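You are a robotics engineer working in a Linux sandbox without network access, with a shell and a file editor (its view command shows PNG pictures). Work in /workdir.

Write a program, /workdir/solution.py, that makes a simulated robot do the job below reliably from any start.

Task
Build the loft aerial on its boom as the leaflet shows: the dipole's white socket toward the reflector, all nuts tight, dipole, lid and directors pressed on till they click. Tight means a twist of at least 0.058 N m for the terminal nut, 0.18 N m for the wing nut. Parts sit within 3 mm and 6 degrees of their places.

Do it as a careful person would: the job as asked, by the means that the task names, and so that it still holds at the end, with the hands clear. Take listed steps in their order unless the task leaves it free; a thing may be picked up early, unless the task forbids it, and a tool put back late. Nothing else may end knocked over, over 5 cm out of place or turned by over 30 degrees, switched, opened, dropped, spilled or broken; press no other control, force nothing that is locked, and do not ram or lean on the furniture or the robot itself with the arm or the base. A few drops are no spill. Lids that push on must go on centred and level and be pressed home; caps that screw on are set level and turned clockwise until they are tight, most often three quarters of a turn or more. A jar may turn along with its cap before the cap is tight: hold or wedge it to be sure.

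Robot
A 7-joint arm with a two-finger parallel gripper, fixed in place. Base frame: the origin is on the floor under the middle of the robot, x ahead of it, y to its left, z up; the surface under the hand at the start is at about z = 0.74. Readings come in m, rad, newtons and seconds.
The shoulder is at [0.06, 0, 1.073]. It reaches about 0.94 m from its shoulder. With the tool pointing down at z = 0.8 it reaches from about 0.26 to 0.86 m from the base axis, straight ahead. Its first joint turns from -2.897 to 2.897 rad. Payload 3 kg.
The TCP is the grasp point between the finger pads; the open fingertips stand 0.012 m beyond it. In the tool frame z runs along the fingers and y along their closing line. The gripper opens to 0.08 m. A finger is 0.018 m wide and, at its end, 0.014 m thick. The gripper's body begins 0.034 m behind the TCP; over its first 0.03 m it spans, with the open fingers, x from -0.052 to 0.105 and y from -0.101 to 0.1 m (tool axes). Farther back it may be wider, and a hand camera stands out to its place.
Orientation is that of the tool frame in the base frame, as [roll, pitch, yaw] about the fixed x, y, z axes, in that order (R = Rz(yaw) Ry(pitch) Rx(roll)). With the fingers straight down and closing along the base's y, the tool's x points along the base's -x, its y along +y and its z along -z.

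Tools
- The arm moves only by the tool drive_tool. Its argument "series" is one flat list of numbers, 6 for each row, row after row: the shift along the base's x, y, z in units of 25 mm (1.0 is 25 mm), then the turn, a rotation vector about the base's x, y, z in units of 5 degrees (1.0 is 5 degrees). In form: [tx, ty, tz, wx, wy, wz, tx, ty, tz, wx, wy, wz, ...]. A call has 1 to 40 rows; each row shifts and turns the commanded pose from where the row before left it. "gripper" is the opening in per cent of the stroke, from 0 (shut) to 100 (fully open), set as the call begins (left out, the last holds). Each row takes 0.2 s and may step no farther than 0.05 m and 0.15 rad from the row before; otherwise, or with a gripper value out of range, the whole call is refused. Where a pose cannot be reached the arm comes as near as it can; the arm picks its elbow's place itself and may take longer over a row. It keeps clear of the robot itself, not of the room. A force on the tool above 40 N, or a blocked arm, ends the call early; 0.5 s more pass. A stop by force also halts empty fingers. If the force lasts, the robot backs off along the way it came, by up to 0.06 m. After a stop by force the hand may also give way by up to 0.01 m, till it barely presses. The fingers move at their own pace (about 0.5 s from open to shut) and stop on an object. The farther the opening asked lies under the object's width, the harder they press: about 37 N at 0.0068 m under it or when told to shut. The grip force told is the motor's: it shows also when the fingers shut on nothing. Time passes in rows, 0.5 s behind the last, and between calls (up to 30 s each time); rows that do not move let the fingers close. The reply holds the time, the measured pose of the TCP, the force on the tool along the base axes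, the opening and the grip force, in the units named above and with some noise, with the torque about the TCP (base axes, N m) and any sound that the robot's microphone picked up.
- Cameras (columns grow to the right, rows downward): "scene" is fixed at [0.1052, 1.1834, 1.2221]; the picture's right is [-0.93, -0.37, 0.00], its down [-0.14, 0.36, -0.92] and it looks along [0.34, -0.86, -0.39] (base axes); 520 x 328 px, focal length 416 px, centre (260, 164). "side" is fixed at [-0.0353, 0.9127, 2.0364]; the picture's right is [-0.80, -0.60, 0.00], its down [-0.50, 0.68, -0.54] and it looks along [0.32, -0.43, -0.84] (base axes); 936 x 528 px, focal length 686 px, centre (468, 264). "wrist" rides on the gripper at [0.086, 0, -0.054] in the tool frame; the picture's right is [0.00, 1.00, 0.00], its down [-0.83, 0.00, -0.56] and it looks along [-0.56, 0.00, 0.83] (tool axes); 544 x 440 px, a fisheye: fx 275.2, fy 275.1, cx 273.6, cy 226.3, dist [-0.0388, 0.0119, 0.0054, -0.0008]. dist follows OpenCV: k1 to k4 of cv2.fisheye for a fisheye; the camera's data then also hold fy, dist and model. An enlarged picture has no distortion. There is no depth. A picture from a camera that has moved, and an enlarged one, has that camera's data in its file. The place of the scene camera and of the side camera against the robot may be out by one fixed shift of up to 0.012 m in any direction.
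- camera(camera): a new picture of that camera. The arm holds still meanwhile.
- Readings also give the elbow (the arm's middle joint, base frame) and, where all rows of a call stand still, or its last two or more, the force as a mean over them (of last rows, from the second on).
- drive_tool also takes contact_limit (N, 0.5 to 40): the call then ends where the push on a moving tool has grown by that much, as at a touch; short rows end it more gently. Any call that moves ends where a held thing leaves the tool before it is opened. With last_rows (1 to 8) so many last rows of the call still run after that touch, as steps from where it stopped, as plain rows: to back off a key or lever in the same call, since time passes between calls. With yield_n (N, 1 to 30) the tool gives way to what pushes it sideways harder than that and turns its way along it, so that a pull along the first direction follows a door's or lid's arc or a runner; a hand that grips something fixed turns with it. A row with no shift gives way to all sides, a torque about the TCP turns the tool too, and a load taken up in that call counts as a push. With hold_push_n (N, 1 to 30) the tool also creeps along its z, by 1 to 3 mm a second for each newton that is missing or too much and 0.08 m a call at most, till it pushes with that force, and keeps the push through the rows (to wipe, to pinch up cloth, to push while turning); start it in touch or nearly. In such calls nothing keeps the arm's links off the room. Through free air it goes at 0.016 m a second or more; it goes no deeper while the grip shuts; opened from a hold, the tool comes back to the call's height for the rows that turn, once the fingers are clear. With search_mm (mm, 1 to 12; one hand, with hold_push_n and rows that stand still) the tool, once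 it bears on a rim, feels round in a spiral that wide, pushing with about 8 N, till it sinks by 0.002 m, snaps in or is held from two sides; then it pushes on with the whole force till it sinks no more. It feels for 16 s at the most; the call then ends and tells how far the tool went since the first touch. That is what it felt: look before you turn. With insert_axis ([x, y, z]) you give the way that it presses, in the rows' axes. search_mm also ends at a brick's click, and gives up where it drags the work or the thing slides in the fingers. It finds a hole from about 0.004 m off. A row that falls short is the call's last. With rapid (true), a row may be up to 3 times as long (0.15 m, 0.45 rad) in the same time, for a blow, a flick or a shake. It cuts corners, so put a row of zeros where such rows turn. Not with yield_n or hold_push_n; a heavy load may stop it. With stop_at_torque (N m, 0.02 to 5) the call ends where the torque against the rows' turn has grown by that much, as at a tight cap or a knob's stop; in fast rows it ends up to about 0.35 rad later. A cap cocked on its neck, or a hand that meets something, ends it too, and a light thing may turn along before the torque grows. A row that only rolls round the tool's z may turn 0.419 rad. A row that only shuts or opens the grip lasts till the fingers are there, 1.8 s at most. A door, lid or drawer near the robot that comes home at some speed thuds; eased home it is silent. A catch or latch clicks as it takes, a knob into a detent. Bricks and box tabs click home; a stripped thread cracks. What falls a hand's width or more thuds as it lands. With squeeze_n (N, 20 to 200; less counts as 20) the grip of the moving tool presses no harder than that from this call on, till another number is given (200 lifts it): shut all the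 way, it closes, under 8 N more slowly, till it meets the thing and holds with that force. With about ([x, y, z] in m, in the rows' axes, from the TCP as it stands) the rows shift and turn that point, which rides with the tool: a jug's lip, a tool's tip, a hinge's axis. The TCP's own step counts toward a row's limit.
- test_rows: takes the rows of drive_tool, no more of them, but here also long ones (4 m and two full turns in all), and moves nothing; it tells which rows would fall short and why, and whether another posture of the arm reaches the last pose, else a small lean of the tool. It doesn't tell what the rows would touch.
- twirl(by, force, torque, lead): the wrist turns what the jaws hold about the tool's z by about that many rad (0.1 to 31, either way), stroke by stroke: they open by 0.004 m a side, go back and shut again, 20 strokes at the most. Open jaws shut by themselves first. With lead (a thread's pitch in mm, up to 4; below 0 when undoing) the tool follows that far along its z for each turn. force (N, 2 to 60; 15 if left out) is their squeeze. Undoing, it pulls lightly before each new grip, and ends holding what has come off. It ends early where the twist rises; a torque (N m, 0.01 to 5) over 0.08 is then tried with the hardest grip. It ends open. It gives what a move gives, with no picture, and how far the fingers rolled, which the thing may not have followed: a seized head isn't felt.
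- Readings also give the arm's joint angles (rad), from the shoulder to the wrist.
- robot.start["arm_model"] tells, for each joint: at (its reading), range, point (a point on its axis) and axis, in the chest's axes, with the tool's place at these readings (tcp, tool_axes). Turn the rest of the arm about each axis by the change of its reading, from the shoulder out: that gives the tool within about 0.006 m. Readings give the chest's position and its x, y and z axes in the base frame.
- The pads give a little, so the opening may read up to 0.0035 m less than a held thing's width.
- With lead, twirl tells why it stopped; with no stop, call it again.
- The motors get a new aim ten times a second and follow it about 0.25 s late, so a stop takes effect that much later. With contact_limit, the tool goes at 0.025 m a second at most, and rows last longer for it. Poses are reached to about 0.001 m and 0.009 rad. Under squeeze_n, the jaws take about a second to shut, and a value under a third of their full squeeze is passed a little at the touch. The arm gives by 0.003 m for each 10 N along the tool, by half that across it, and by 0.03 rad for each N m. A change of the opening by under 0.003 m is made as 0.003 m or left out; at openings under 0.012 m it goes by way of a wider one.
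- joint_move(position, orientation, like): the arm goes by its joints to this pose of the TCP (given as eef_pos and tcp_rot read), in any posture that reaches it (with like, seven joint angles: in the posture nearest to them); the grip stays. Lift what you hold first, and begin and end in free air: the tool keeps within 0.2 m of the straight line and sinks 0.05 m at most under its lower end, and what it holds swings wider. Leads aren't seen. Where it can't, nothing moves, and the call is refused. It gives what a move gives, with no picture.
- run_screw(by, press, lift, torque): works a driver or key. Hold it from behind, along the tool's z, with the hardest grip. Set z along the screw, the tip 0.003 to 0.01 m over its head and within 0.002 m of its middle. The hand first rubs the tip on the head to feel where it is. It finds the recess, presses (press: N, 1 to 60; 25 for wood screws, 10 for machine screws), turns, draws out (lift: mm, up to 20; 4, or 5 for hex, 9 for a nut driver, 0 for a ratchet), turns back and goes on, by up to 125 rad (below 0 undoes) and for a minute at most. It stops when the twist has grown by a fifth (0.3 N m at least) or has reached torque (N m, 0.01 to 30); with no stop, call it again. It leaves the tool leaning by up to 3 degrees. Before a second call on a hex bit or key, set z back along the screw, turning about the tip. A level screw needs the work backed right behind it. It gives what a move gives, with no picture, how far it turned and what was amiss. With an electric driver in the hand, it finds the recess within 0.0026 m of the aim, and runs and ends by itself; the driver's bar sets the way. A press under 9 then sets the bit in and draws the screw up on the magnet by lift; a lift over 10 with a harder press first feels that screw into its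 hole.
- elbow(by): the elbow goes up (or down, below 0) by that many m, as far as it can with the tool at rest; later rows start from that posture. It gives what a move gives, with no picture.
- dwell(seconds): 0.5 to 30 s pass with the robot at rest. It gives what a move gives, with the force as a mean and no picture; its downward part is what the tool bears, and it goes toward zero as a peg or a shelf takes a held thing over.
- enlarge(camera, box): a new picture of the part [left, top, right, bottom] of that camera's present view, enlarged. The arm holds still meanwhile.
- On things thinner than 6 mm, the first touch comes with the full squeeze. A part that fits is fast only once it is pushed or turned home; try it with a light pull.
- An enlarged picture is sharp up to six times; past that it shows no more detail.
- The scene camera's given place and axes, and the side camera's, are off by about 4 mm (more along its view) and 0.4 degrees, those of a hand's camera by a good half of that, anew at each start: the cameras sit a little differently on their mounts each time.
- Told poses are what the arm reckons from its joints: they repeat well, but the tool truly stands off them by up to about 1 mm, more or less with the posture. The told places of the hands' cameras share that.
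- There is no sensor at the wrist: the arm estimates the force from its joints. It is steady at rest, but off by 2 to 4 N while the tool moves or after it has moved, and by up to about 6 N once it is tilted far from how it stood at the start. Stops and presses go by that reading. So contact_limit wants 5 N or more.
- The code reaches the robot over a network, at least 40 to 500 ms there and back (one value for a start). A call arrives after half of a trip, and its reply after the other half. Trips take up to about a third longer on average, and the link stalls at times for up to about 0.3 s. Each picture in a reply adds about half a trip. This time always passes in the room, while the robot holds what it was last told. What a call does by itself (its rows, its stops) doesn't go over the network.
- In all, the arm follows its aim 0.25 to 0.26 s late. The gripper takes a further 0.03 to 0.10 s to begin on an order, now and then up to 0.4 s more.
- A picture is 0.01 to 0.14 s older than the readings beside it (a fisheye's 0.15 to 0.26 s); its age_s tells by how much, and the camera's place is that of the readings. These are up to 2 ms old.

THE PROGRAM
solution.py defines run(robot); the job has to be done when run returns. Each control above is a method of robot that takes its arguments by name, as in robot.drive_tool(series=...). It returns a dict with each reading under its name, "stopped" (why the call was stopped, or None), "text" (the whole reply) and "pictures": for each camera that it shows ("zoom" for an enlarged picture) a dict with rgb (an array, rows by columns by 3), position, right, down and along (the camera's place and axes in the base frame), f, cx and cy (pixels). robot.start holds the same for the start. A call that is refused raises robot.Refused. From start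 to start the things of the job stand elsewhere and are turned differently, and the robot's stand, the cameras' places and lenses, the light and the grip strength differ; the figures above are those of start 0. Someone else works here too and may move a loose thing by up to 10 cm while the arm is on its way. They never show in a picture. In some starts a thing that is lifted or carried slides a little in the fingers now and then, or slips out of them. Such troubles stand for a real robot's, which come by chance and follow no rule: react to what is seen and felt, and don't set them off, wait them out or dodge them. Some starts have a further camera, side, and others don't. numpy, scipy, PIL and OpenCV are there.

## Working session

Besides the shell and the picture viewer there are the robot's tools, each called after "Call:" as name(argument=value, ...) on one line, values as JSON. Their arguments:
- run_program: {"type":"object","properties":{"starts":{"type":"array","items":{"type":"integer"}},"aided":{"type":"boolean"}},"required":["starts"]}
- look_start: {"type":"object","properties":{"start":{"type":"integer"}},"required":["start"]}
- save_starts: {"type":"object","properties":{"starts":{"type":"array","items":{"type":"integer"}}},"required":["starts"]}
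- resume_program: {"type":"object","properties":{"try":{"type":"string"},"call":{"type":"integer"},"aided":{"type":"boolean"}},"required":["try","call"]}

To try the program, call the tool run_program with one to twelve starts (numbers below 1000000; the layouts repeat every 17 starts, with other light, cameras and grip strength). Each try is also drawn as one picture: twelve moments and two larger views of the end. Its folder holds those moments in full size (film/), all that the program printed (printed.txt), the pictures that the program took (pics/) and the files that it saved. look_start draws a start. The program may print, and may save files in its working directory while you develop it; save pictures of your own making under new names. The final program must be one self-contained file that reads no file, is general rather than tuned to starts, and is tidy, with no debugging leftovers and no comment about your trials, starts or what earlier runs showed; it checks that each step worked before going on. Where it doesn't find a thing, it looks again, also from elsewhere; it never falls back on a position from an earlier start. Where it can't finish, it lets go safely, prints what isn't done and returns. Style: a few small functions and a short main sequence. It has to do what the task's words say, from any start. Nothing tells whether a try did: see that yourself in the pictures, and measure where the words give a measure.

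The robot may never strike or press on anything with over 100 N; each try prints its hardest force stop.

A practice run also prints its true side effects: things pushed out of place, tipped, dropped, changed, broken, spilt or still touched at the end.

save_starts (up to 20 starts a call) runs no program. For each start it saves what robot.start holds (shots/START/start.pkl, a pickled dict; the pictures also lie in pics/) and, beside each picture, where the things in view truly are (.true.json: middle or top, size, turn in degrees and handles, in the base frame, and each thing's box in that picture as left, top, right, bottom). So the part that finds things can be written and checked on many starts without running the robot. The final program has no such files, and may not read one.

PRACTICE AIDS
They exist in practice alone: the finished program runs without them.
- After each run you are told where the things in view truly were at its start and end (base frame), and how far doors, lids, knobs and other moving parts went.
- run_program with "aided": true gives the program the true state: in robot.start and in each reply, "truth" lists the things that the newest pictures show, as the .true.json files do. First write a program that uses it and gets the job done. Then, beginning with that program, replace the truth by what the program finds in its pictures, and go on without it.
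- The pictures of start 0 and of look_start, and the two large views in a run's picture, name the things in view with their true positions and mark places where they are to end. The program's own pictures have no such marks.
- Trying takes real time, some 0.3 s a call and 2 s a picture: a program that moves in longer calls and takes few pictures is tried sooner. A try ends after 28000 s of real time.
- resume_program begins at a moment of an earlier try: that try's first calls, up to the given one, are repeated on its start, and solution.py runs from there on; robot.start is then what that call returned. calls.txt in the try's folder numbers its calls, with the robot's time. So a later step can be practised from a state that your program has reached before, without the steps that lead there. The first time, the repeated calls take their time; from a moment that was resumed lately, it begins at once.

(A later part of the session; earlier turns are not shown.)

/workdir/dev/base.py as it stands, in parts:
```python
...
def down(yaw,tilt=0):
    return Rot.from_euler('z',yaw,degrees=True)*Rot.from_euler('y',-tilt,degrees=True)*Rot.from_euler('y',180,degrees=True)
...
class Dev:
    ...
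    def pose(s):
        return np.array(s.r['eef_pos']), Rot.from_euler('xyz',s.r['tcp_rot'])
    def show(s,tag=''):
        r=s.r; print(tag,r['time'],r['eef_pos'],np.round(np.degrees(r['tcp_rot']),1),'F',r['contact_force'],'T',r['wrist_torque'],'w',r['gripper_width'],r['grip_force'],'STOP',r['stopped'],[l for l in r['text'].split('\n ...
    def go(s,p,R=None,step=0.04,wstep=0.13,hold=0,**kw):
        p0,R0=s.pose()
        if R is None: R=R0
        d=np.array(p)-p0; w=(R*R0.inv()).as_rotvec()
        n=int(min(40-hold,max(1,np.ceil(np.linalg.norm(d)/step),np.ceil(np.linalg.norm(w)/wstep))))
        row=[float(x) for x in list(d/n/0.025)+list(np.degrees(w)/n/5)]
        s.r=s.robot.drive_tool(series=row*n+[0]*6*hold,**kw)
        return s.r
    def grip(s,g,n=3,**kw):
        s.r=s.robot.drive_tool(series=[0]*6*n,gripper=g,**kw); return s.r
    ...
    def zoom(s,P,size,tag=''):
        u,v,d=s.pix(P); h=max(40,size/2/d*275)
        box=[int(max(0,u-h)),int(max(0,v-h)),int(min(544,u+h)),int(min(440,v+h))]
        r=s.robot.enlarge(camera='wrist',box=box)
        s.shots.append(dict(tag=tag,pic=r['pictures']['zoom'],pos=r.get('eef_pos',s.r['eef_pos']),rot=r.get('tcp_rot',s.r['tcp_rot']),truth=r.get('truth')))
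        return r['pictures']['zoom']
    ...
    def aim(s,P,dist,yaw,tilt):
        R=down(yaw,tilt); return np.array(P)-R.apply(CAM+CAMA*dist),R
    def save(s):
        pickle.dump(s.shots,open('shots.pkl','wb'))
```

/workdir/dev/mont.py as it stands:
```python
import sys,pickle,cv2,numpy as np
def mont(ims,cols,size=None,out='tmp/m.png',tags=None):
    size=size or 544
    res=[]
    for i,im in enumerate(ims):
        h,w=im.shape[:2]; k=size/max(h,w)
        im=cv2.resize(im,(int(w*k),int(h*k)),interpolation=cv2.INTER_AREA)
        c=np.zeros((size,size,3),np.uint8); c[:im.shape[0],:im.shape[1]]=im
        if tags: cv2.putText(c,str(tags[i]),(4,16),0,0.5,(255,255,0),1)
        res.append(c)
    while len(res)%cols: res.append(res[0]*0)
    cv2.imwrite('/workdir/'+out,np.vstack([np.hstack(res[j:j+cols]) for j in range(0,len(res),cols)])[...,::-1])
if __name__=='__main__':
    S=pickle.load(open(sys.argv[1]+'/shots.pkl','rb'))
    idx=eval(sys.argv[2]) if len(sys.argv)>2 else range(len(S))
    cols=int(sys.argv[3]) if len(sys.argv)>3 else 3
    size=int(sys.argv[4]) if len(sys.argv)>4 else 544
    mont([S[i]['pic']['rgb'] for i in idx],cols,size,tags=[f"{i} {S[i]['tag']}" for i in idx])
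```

View /workdir/tmp/m.png

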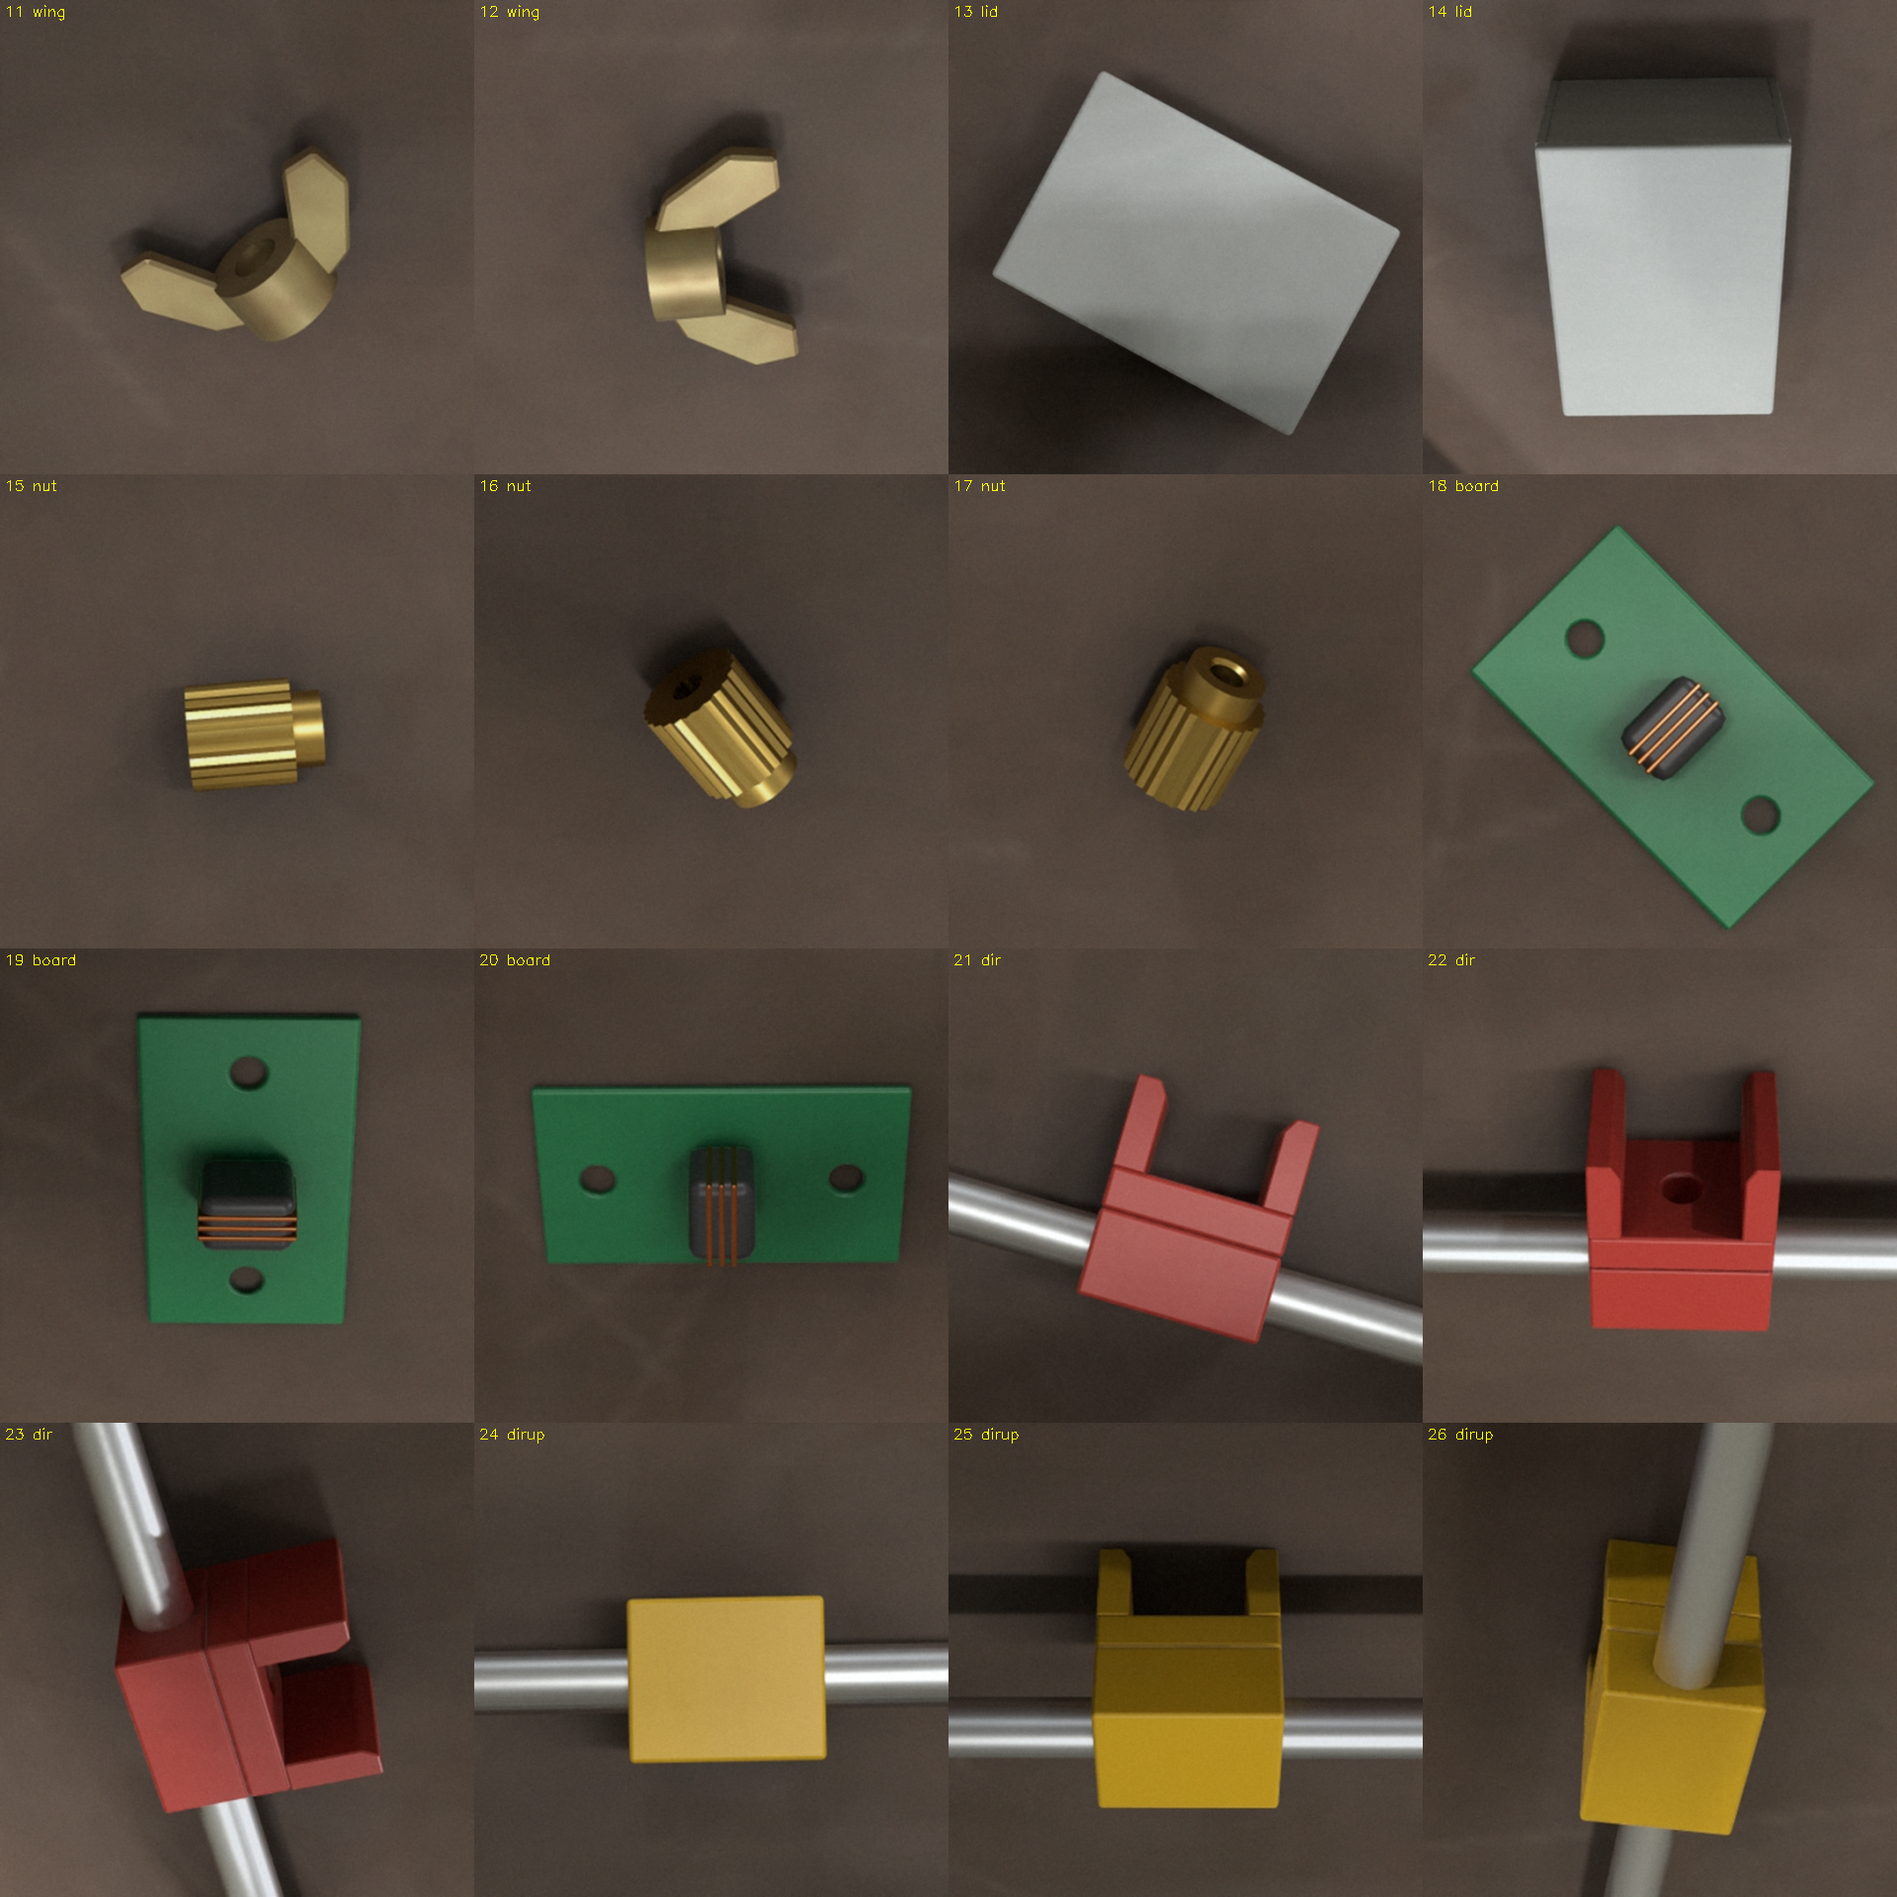

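```bash
cd /workdir; cat > dev/e2.py <<'EOF'
def run(robot):
    t0=time.time()
    d=Dev(robot); d.cams=robot.start['pictures']
    def view(P,size,views,tag,dist=0.2):
        for yaw,tilt in views:
            p,R=d.aim(P,dist,yaw,tilt)
            if p[2]<0.88: p,R=d.aim(P,dist+(0.88-p[2])*1.2,yaw,tilt)
            d.go(p,R,hold=2); d.zoom(P,size,tag)
    d.go([0.42,0.0,1.0],down(0,0))
    for y in (0.06,0.2,0.34,0.48):
        view([0.423,y,0.81],0.16,[(0,-34),(0,15),(80,0),(-80,0)],'boom')
    d.go([0.45,0.27,1.0],down(0,0))
    for g in (100,50,15,0):
        d.grip(g); d.show('grip')
        p,R=d.pose()
        d.zoom(p+R.apply([0,0,0.0]),0.04+0.0008*g,'fing')
        if g==100:
            d.zoom(p+R.apply([0,0.045,0.0]),0.035,'fing'); d.zoom(p+R.apply([0,-0.045,0.0]),0.035,'fing')
    # touch the table
    for yaw,tilt in ((0,0),(90,-20),(90,-30),(90,-35),(90,-40),(90,-45),(-90,30),(-90,45),(-90,50),(-90,55),(-90,60)):
        P=np.array([0.555,0.25,0.80]) if 0 else np.array([0.42,-0.25,0.80])
        if tilt==0: d.go([0.42,-0.25,1.0],down(0,0))
        if tilt==30: d.go(P+[0,0,0.1],down(0,0)); d.go(P+[0,0,0.1],down(-90,0))
        d.go(P,down(yaw,tilt),hold=2); d.show('above')
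        d.go(P-[0,0,0.06],step=0.002,contact_limit=6); d.show(f'touch {yaw} {tilt}')
        d.go(P)
    print(time.time()-t0)
    d.save()
EOF
cat dev/base.py dev/e2.py > solution.py
```

```text
(no output)
```

Call:
run_program(starts=[0], aided=true)

```text
start 0: the program ran to its end; ended at 164 s after 80 calls; force stops 0; side effects: none; picture: runs/005_start0/film.png
truly, at the start (base frame, m): matching board middle [0.544, 0.032, 0.747], turned -45.0 degrees; reflector screen middle [0.462, 0.713, 0.785], turned -107.0 degrees; long director middle [0.391, -0.052, 0.75], turned -16.0 degrees; long director middle [0.733, 0.018, 0.75], turned -90.0 degrees; medium director middle [0.249, -0.042, 0.75], turned 173.0 degrees; medium director middle [0.459, -0.124, 0.754], turned 1.0 degrees; short director middle [0.302, -0.142, 0.754], turned -3.0 degrees; short director middle [0.607, -0.085, 0.754], turned -7.0 degrees; short director middle [0.317, 0.117, 0.75], turned 36.0 degrees; folded dipole middle [0.399, 0.481, 0.758], turned -28.0 degrees; terminal nut middle [0.5, 0.134, 0.747], turned 5.0 degrees; terminal nut middle [0.459, 0.262, 0.747], turned 123.0 degrees; junction lid middle [0.312, 0.272, 0.755], turned -29.0 degrees; wing nut middle [0.534, 0.407, 0.747], turned -113.0 degrees
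truly, at the end (base frame, m): matching board middle [0.544, 0.032, 0.747], turned -45.0 degrees; reflector screen middle [0.462, 0.713, 0.785], turned -107.0 degrees; long director middle [0.391, -0.052, 0.75], turned -16.0 degrees; long director middle [0.733, 0.018, 0.75], turned -90.0 degrees; medium director middle [0.249, -0.042, 0.75], turned 173.0 degrees; medium director middle [0.459, -0.124, 0.754], turned 1.0 degrees; short director middle [0.302, -0.142, 0.754], turned -3.0 degrees; short director middle [0.607, -0.085, 0.754], turned -7.0 degrees; short director middle [0.317, 0.117, 0.75], turned 36.0 degrees; folded dipole middle [0.399, 0.481, 0.758], turned -28.0 degrees; terminal nut middle [0.5, 0.134, 0.747], turned 5.0 degrees; terminal nut middle [0.459, 0.262, 0.747], turned 123.0 degrees; junction lid middle [0.312, 0.272, 0.755], turned -29.0 degrees; wing nut middle [0.534, 0.407, 0.747], turned -113.0 degrees
stopped in row 26: the force on the tool changed by as much as was asked; the commanded pose now lies on the row's line, as far along as the tool got"]
above 145.7 [0.42, -0.2501, 0.7999] [180.   45.2  90. ] F [-1.0, -0.4, 1.4] T [0.04, 0.07, -0.01] w 0.0 28.4 STOP None ['mean force: [-1.02, -0.65, 1.15]']
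touch -90 45 149.6 [0.4195, -0.2498, 0.7727] [180.  45.  90.] F [-0.8, -1.4, 2.1] T [0.22, 0.14, 0.06] w 0.0 28.7 STOP stopped in row 16: the force on the tool changed by as much as was asked; the commanded pose now lies on the row's line, as far along as the tool got ["stopped in row 16: the force on the tool changed by as much as was asked; the commanded pose now lies on the row's line, as far along as the tool got"]
above 151.9 [0.4201, -0.2501, 0.7992] [179.9  50.1  89.8] F [-0.9, -1.4, 1.5] T [0.12, 0.16, 0.02] w 0.0 29.5 STOP None ['mean force: [-0.69, -1.28, 1.37]']
touch -90 50 154.9 [0.4198, -0.2506, 0.7813] [179.9  49.8  89.9] F [-1.5, -0.4, 2.0] T [0.21, 0.15, 0.08] w 0.0 28.6 STOP stopped in row 12: the force on the tool changed by as much as was asked; the commanded pose now lies on the row's line, as far along as the tool got ["stopped in row 12: the force on the tool changed by as much as was asked; the commanded pose now lies on the row's line, as far along as the tool got"]
above 157.1 [0.4202, -0.25, 0.7998] [-179.5   55.1   90.3] F [-0.2, -1.8, 0.5] T [0.18, 0.12, 0.03] w 0.0 28.5 STOP None ['mean force: [-0.57, -1.83, 0.58]']
touch -90 55 159.2 [0.4205, -0.2499, 0.7898] [-179.5   54.8   90.3] F [-2.7, -0.4, 2.8] T [0.2, 0.13, 0.17] w 0.0 28.7 STOP stopped in row 7: the force on the tool changed by as much as was asked; the commanded pose now lies on the row's line, as far along as the tool got ["stopped in row 7: the force on the tool changed by as much as was asked; the commanded pose now lies on the row's line, as far along as the tool got"]
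above 161.4 [0.42, -0.2505, 0.8008] [-180.    60.1   90.2] F [-0.1, -2.1, 0.9] T [0.16, 0.31, -0.07] w 0.0 28.2 STOP None ['mean force: [-0.05, -2.01, 0.65]']
touch -90 60 162.6 [0.4197, -0.2504, 0.7999] [179.6  59.9  89.8] F [-1.4, -1.2, 1.9] T [0.14, 0.18, 0.03] w 0.0 29.2 STOP stopped in row 3: the force on the tool changed by as much as was asked; the commanded pose now lies on the row's line, as far along as the tool got ["stopped in row 3: the force on the tool changed by as much as was asked; the commanded pose now lies on the row's line, as far along as the tool got"]
51.952101707458496
```

```bash
cd /workdir; cat runs/005_start0/printed.txt | cut -c1-220; python3 dev/mont.py runs/005_start0 "[0,1,2,9,12,13,16,17,18,19,20,21]" 4 480
```

```text
grip 66.8 [0.4507, 0.2697, 0.9997] [ 179.9    0.3 -179.8] F [-2.4, -0.3, 1.0] T [-0.15, -0.17, -0.09] w 0.08 0.0 STOP None ['mean force: [-2.43, -0.12, 1.09]']
grip 68.9 [0.4507, 0.2697, 0.9997] [ 179.9    0.3 -179.8] F [-2.5, -0.3, 1.3] T [-0.14, -0.17, -0.1] w 0.04 0.1 STOP None ['mean force: [-2.42, -0.14, 1.08]']
grip 70.6 [0.4507, 0.2697, 0.9997] [ 179.9    0.3 -179.8] F [-2.5, -0.1, 1.1] T [-0.16, -0.17, -0.09] w 0.0119 0.0 STOP None ['mean force: [-2.42, -0.16, 1.08]']
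grip 72.3 [0.4507, 0.2697, 0.9997] [ 179.9    0.3 -179.8] F [-2.4, -0.1, 1.0] T [-0.16, -0.17, -0.09] w 0.0 28.4 STOP None ['mean force: [-2.42, -0.19, 1.08]']
above 78.1 [0.4199, -0.2487, 0.8001] [-179.7   -0.3  179.7] F [-1.5, -1.8, 1.5] T [0.14, -0.19, 0.16] w 0.0 28.6 STOP None ['mean force: [-1.14, -2.09, 0.59]']
touch 0 0 84.2 [0.4198, -0.2493, 0.7525] [-179.7   -0.3  179.7] F [-1.7, -0.9, 0.3] T [-0.01, -0.17, -0.02] w 0.0 28.7 STOP stopped in row 27: the force on the tool changed by as much as was asked; the commanded pose now
above 88.9 [0.4198, -0.2504, 0.8005] [-179.7  -19.8  -90.2] F [-1.0, -0.3, 1.4] T [0.02, 0.14, -0.01] w 0.0 28.9 STOP None ['mean force: [-0.96, -0.36, 1.5]']
touch 90 -20 94.5 [0.4201, -0.2503, 0.7547] [-179.8  -19.8  -90.2] F [-2.2, -1.3, 3.7] T [0.06, 0.0, -0.01] w 0.0 29.0 STOP stopped in row 25: the force on the tool changed by as much as was asked; the commanded pose now
above 97.1 [0.4201, -0.25, 0.8011] [179.8 -30.1 -89.7] F [-0.3, -0.7, 0.2] T [-0.05, 0.19, -0.06] w 0.0 28.2 STOP None ['mean force: [-0.39, -0.69, 0.47]']
touch 90 -30 102.7 [0.4201, -0.2494, 0.7551] [179.8 -30.  -89.7] F [-0.3, -0.8, 0.5] T [-0.02, 0.06, 0.02] w 0.0 28.4 STOP stopped in row 25: the force on the tool changed by as much as was asked; the commanded pose now 
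above 105.0 [0.4201, -0.2496, 0.7995] [-180.   -35.2  -90.2] F [-2.3, -1.8, 2.0] T [0.21, -0.12, 0.0] w 0.0 28.5 STOP None ['mean force: [-2.11, -1.74, 1.75]']
touch 90 -35 110.6 [0.4196, -0.2498, 0.7551] [179.9 -35.2 -90.2] F [-1.2, -1.9, 2.2] T [0.23, -0.08, 0.09] w 0.0 28.5 STOP stopped in row 25: the force on the tool changed by as much as was asked; the commanded pose now 
above 113.0 [0.4196, -0.2505, 0.7997] [-179.9  -39.8  -90.3] F [-1.4, -0.4, 1.8] T [0.09, 0.1, 0.06] w 0.0 28.6 STOP None ['mean force: [-1.48, -0.61, 1.81]']
touch 90 -40 118.6 [0.4196, -0.2503, 0.7552] [-179.9  -39.8  -90.3] F [-2.1, -2.1, 1.1] T [0.19, 0.02, 0.11] w 0.0 29.2 STOP stopped in row 25: the force on the tool changed by as much as was asked; the commanded pose no
above 120.9 [0.4213, -0.2504, 0.8005] [-180.   -45.3  -89.9] F [-1.1, 0.2, 1.7] T [-0.04, 0.12, 0.04] w 0.0 28.3 STOP None ['mean force: [-1.38, -0.35, 1.68]']
touch 90 -45 126.6 [0.4209, -0.25, 0.7551] [179.9 -45.3 -89.9] F [-1.1, -0.6, 1.4] T [-0.01, 0.07, 0.11] w 0.0 29.0 STOP stopped in row 25: the force on the tool changed by as much as was asked; the commanded pose now li
above 137.0 [0.4204, -0.25, 0.8001] [180.   29.6  89.9] F [0.0, -0.5, 0.7] T [-0.02, 0.28, -0.05] w 0.0 28.8 STOP None ['mean force: [-0.04, -0.78, 0.49]']
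touch -90 30 143.0 [0.4204, -0.2496, 0.7551] [180.   29.6  89.9] F [-2.1, 2.4, 3.7] T [0.01, 0.04, -0.02] w 0.0 28.4 STOP stopped in row 26: the force on the tool changed by as much as was asked; the commanded pose now l
above 145.7 [0.42, -0.2501, 0.7999] [180.   45.2  90. ] F [-1.0, -0.4, 1.4] T [0.04, 0.07, -0.01] w 0.0 28.4 STOP None ['mean force: [-1.02, -0.65, 1.15]']
touch -90 45 149.6 [0.4195, -0.2498, 0.7727] [180.  45.  90.] F [-0.8, -1.4, 2.1] T [0.22, 0.14, 0.06] w 0.0 28.7 STOP stopped in row 16: the force on the tool changed by as much as was asked; the commanded pose now lies
above 151.9 [0.4201, -0.2501, 0.7992] [179.9  50.1  89.8] F [-0.9, -1.4, 1.5] T [0.12, 0.16, 0.02] w 0.0 29.5 STOP None ['mean force: [-0.69, -1.28, 1.37]']
touch -90 50 154.9 [0.4198, -0.2506, 0.7813] [179.9  49.8  89.9] F [-1.5, -0.4, 2.0] T [0.21, 0.15, 0.08] w 0.0 28.6 STOP stopped in row 12: the force on the tool changed by as much as was asked; the commanded pose now l
above 157.1 [0.4202, -0.25, 0.7998] [-179.5   55.1   90.3] F [-0.2, -1.8, 0.5] T [0.18, 0.12, 0.03] w 0.0 28.5 STOP None ['mean force: [-0.57, -1.83, 0.58]']
touch -90 55 159.2 [0.4205, -0.2499, 0.7898] [-179.5   54.8   90.3] F [-2.7, -0.4, 2.8] T [0.2, 0.13, 0.17] w 0.0 28.7 STOP stopped in row 7: the force on the tool changed by as much as was asked; the commanded pose now 
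above 161.4 [0.42, -0.2505, 0.8008] [-180.    60.1   90.2] F [-0.1, -2.1, 0.9] T [0.16, 0.31, -0.07] w 0.0 28.2 STOP None ['mean force: [-0.05, -2.01, 0.65]']
touch -90 60 162.6 [0.4197, -0.2504, 0.7999] [179.6  59.9  89.8] F [-1.4, -1.2, 1.9] T [0.14, 0.18, 0.03] w 0.0 29.2 STOP stopped in row 3: the force on the tool changed by as much as was asked; the commanded pose now li
51.952101707458496
```

View /workdir/tmp/m.png

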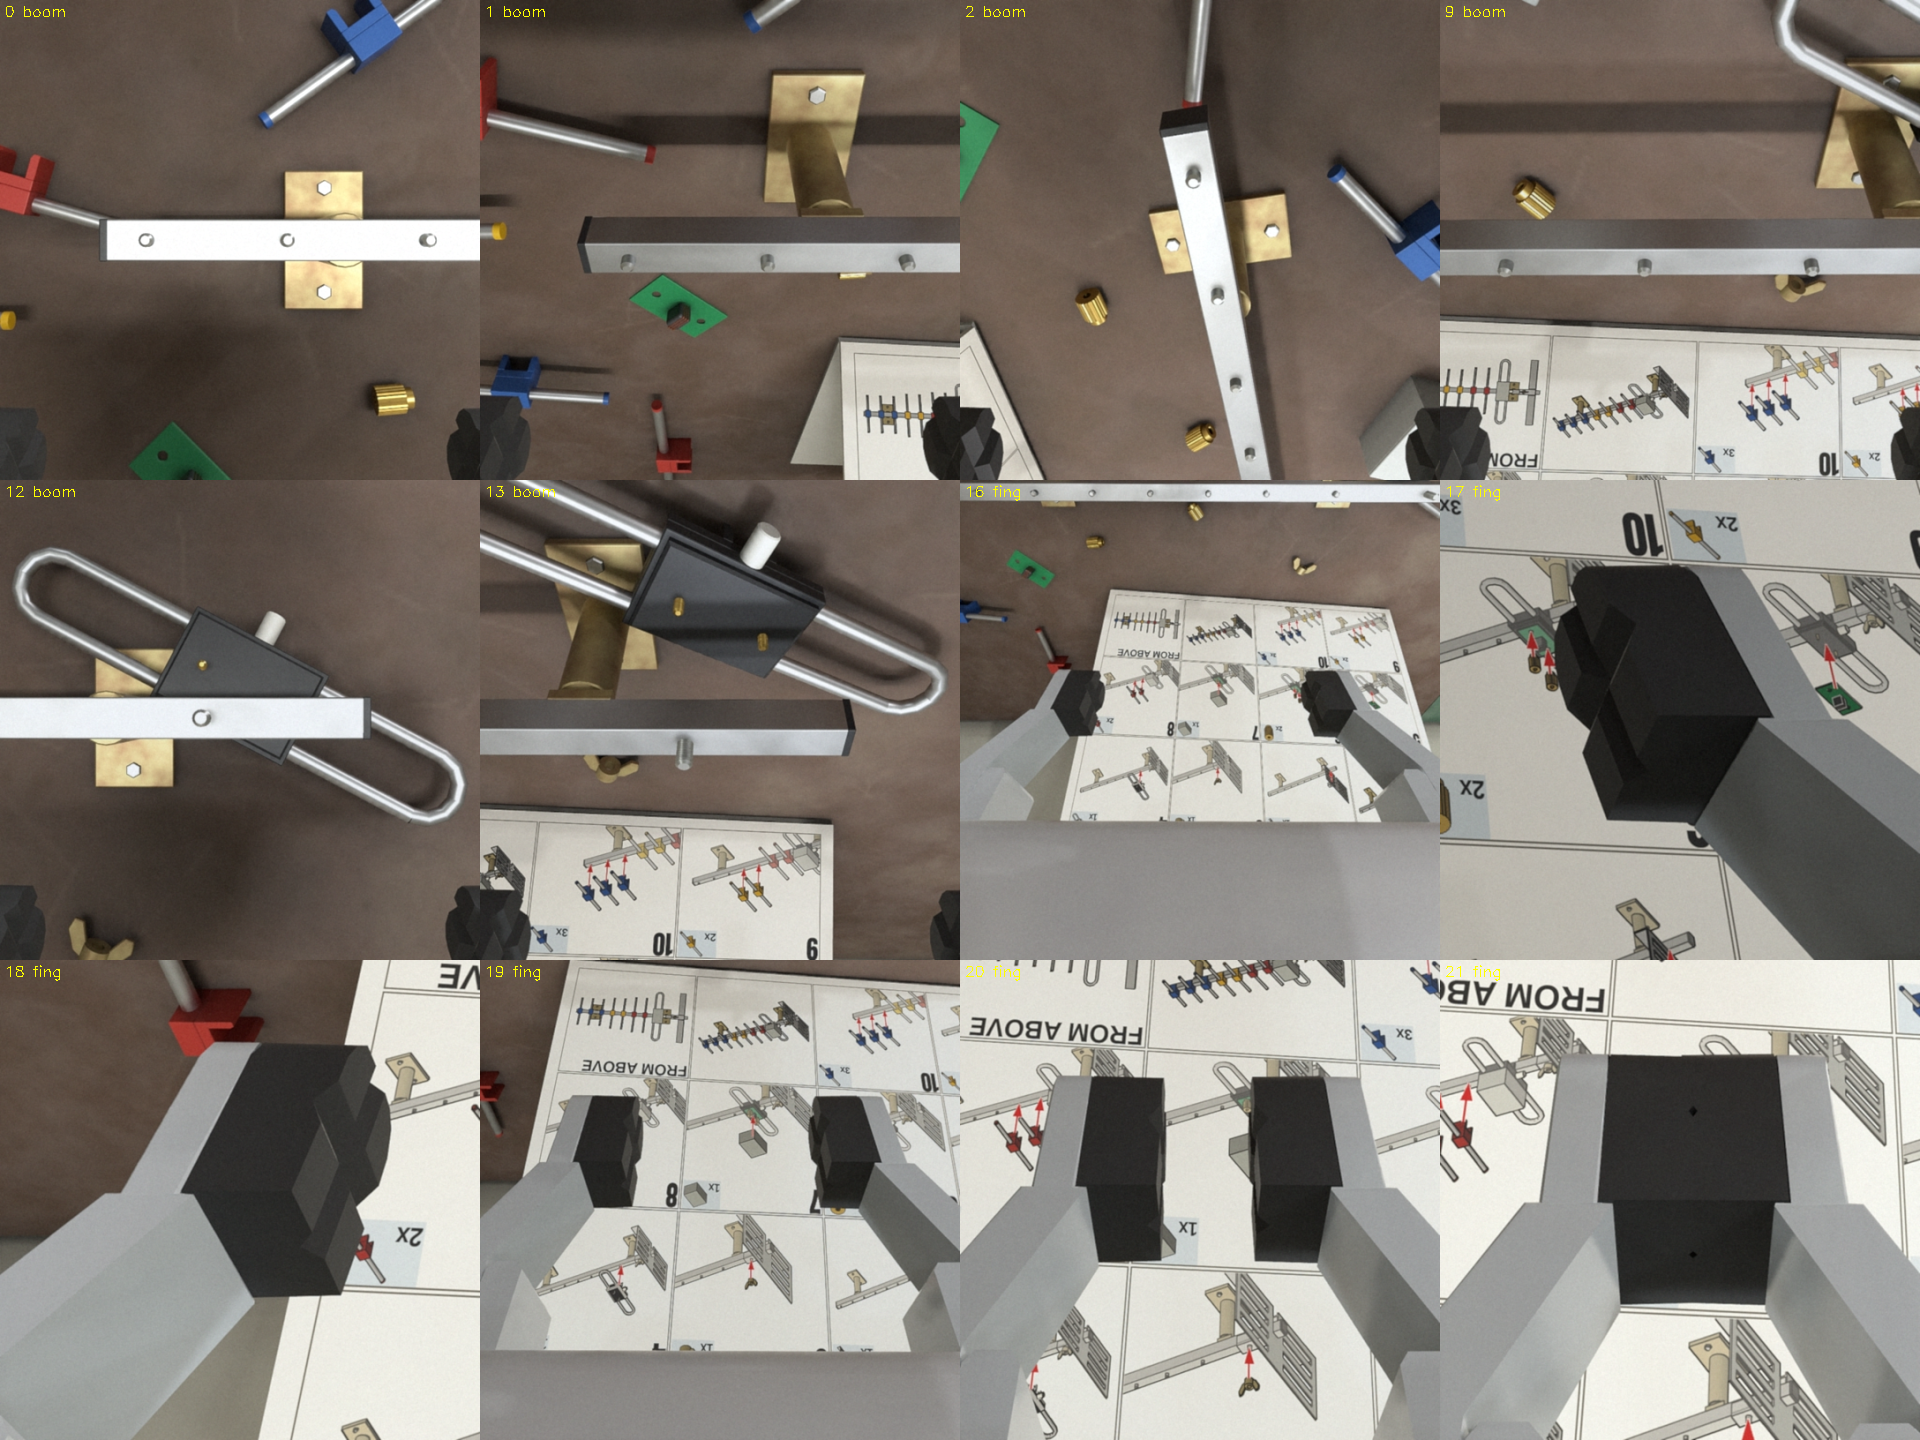

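```bash
cd /workdir; cat > dev/ortho.py <<'EOF'
import sys,pickle,cv2,numpy as np
sys.path.insert(0,'/workdir/dev')
from mont import mont
def ortho(pic,c,half,z,yaw=0,res=None,grid=0.01,N=600,vertical=False):
    res=2*half/N
    u=(np.arange(N)-N/2+0.5)*res
    U,V=np.meshgrid(u,-u)
    a=np.radians(yaw); ex=np.array([np.cos(a),np.sin(a),0]); ey=np.array([-np.sin(a),np.cos(a),0])
    if vertical: ey=np.array([0,0,1.])
    P=np.array([c[0],c[1],z])+U[...,None]*ex+V[...,None]*ey-pic['position']
    d=P@pic['along']
    x=pic['cx']+pic['f']*(P@pic['right'])/d-0.5; y=pic['cy']+pic['f']*(P@pic['down'])/d-0.5
    im=cv2.remap(pic['rgb'],x.astype('f4'),y.astype('f4'),cv2.INTER_CUBIC)
    im=(255*(im/255.)**0.7).astype('u1')
    o=im.copy()
    for k in range(-int(half/grid),int(half/grid)+1):
        p=int(round(N/2+k*grid/res)); col=(0,255,255) if k else (255,0,255)
        cv2.line(o,(p,0),(p,N),col,1); cv2.line(o,(0,p),(N,p),col,1)
    return cv2.addWeighted(im,0.7,o,0.3,0)
def tri(obs):
    A=np.zeros((3,3));b=np.zeros(3)
    for pic,u,v in obs:
        d=pic['along']+pic['right']*(u-pic['cx'])/pic['f']+pic['down']*(v-pic['cy'])/pic['f']; d/=np.linalg.norm(d)
        M=np.eye(3)-np.outer(d,d); A+=M; b+=M@pic['position']
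    return np.linalg.solve(A,b)
def onz(pic,u,v,z):
    d=pic['along']+pic['right']*(u-pic['cx'])/pic['f']+pic['down']*(v-pic['cy'])/pic['f']
    return pic['position']+d*(z-pic['position'][2])/d[2]
EOF
python3 -c "
import sys; sys.path.insert(0,'dev')
from ortho import *
np.set_printoptions(precision=4,suppress=True)
S=pickle.load(open('runs/005_start0/shots.pkl','rb')); k=544/480
P=lambda i,u,v:(S[i]['pic'],u*k,v*k)
print('pin7 top',tri([P(0,145,240),P(1,147,264),P(2,233,181)]))
print('pin6 top',tri([P(0,287,240),P(1,287,264),P(2,258,297)]))
print('pin5 top',tri([P(0,429,240),P(1,428,264),P(2,276,387)]))
print('stud top',tri([P(12,200,238),P(13,204,283)]))
print('end far top',tri([P(0,99,260),P(1,104,273)]), tri([P(12,370,259),P(13,368,276)]))
print('end near top',tri([P(0,100,219),P(1,97,243)]), tri([P(12,370,218),P(13,376,249)]))
print('foot',tri([P(0,285,172),P(1,291,74)]),tri([P(0,363,172),P(1,385,74)]),onz(*P(0,363,308),0.744))
print('foot',tri([P(12,96,170),P(13,66,63)]),onz(*P(12,173,306),0.744),onz(*P(12,96,306),0.744))
z=tri([P(0,145,240),P(1,147,264),P(2,233,181)])[2]
print([onz(*P(9,u,268),z) for u in (65,204,371)])
from scipy.spatial.transform import Rotation as Rot
for i in range(0,17,4):
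    d=pickle.load(open(f'shots/{i}/start.pkl','rb')); w=d['pictures']['wrist']; R=Rot.from_euler('xyz',d['tcp_rot']).inv()
    print(R.apply(w['position']-d['eef_pos']),R.apply(w['along']),R.apply(w['right']),w['cx'],w['cy'],w['dist'])
print([(s['pic']['f'],s['pic']['cx']) for s in S[:4]])
"

```

```text
pin7 top [0.4202 0.0269 0.826 ]
pin6 top [0.4202 0.0767 0.8257]
pin5 top [0.4203 0.1269 0.8259]
stud top [0.4219 0.4668 0.8304]
end far top [0.4293 0.0092 0.8216] [0.4296 0.5276 0.8214]
end near top [0.4145 0.0093 0.8209] [0.4148 0.5279 0.8205]
foot [0.3878 0.0826 0.7426] [0.3879 0.1229 0.7425] [0.4572 0.1224 0.744 ]
foot [0.3873 0.4072 0.7428] [0.4565 0.4465 0.744 ] [0.4564 0.4074 0.744 ]
[array([0.419 , 0.2771, 0.826 ]), array([0.4194, 0.3267, 0.826 ]), array([0.4198, 0.3865, 0.826 ])]
[ 0.0862  0.0006 -0.0547] [-0.5624 -0.0007  0.8269] [-0.0014  1.      0.    ] 273.6 226.3 [-0.0388  0.0119  0.0054 -0.0008]
[ 0.0854 -0.001  -0.0549] [-0.5628  0.0015  0.8266] [ 0.0008  1.     -0.0013] 273.6 226.3 [-0.0388  0.0119  0.0054 -0.0008]
[ 0.085  -0.0007 -0.0547] [-0.5628  0.0001  0.8266] [-0.0005  1.     -0.0004] 273.6 226.3 [-0.0388  0.0119  0.0054 -0.0008]
[ 0.0866 -0.0004 -0.0545] [-0.5618  0.      0.8272] [0.0008 1.     0.0006] 273.6 226.3 [-0.0388  0.0119  0.0054 -0.0008]
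[ 0.0859 -0.0008 -0.0545] [-0.5614 -0.0006  0.8275] [-0.      1.      0.0005] 273.6 226.3 [-0.0388  0.0119  0.0054 -0.0008]
[(594.1, 273.5), (582.3, 273.5), (597.2, 270.6), (599.7, 272.1)]
```

```bash
cd /workdir; python3 -c "
import cv2,numpy as np,pickle
from scipy.spatial.transform import Rotation as Rot
np.set_printoptions(precision=4,suppress=True)
ref=None
for i in range(17):
    d=pickle.load(open(f'shots/{i}/start.pkl','rb')); w=d['pictures']['wrist']; R=Rot.from_euler('xyz',d['tcp_rot']).inv()
    g=cv2.cvtColor(w['rgb'],cv2.COLOR_RGB2GRAY).astype('f4')
    out=[]
    if ref is None: ref=g
    for x0,x1 in ((120,182),(372,430)):
        t=ref[318:385,x0:x1]; r=cv2.matchTemplate(g[300:405,x0-18:x1+18],t,cv2.TM_CCOEFF_NORMED); _,m,_,l=cv2.minMaxLoc(r); out+= [l[0]-18,l[1]-18,round(m,2)]
    print(i,R.apply(w['position']-d['eef_pos']),out)
"

```

```text
0 [ 0.0862  0.0006 -0.0547] [0, 0, 1.0, 0, 0, 1.0]
1 [ 0.0862  0.0004 -0.0545] [-5, -6, 0.82, -14, -6, 0.89]
2 [ 0.0852  0.0006 -0.0544] [2, -5, 0.9, -5, -5, 0.97]
3 [ 0.0864  0.0001 -0.0545] [-2, -7, 0.75, -7, -7, 0.91]
4 [ 0.0854 -0.001  -0.0549] [1, -11, 0.8, -2, -13, 0.9]
5 [ 0.0865 -0.0002 -0.0546] [-10, -1, 0.91, -1, 0, 0.9]
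6 [ 0.0849 -0.0001 -0.0547] [-5, -8, 0.91, -2, -7, 0.91]
7 [ 0.0851 -0.0006 -0.055 ] [-3, -13, 0.8, -6, -13, 0.85]
8 [ 0.085  -0.0007 -0.0547] [-1, -8, 0.92, 4, -9, 0.87]
9 [ 0.0855  0.0009 -0.0547] [-14, -18, 0.77, 0, -18, 0.73]
10 [ 0.0858  0.0007 -0.0546] [1, -9, 0.9, 2, -11, 0.89]
11 [ 0.0862  0.0005 -0.0549] [-1, -8, 0.91, -2, -9, 0.88]
12 [ 0.0866 -0.0004 -0.0545] [-2, -9, 0.84, -2, -11, 0.9]
13 [ 0.0849  0.0008 -0.0545] [-3, -6, 0.79, -7, -6, 0.85]
14 [ 0.0874  0.0008 -0.0535] [-7, -11, 0.9, 0, -12, 0.91]
15 [ 0.0856 -0.0009 -0.0547] [-10, -1, 0.91, 11, -4, 0.9]
16 [ 0.0859 -0.0008 -0.0545] [-3, -7, 0.77, 0, -14, 0.85]
```

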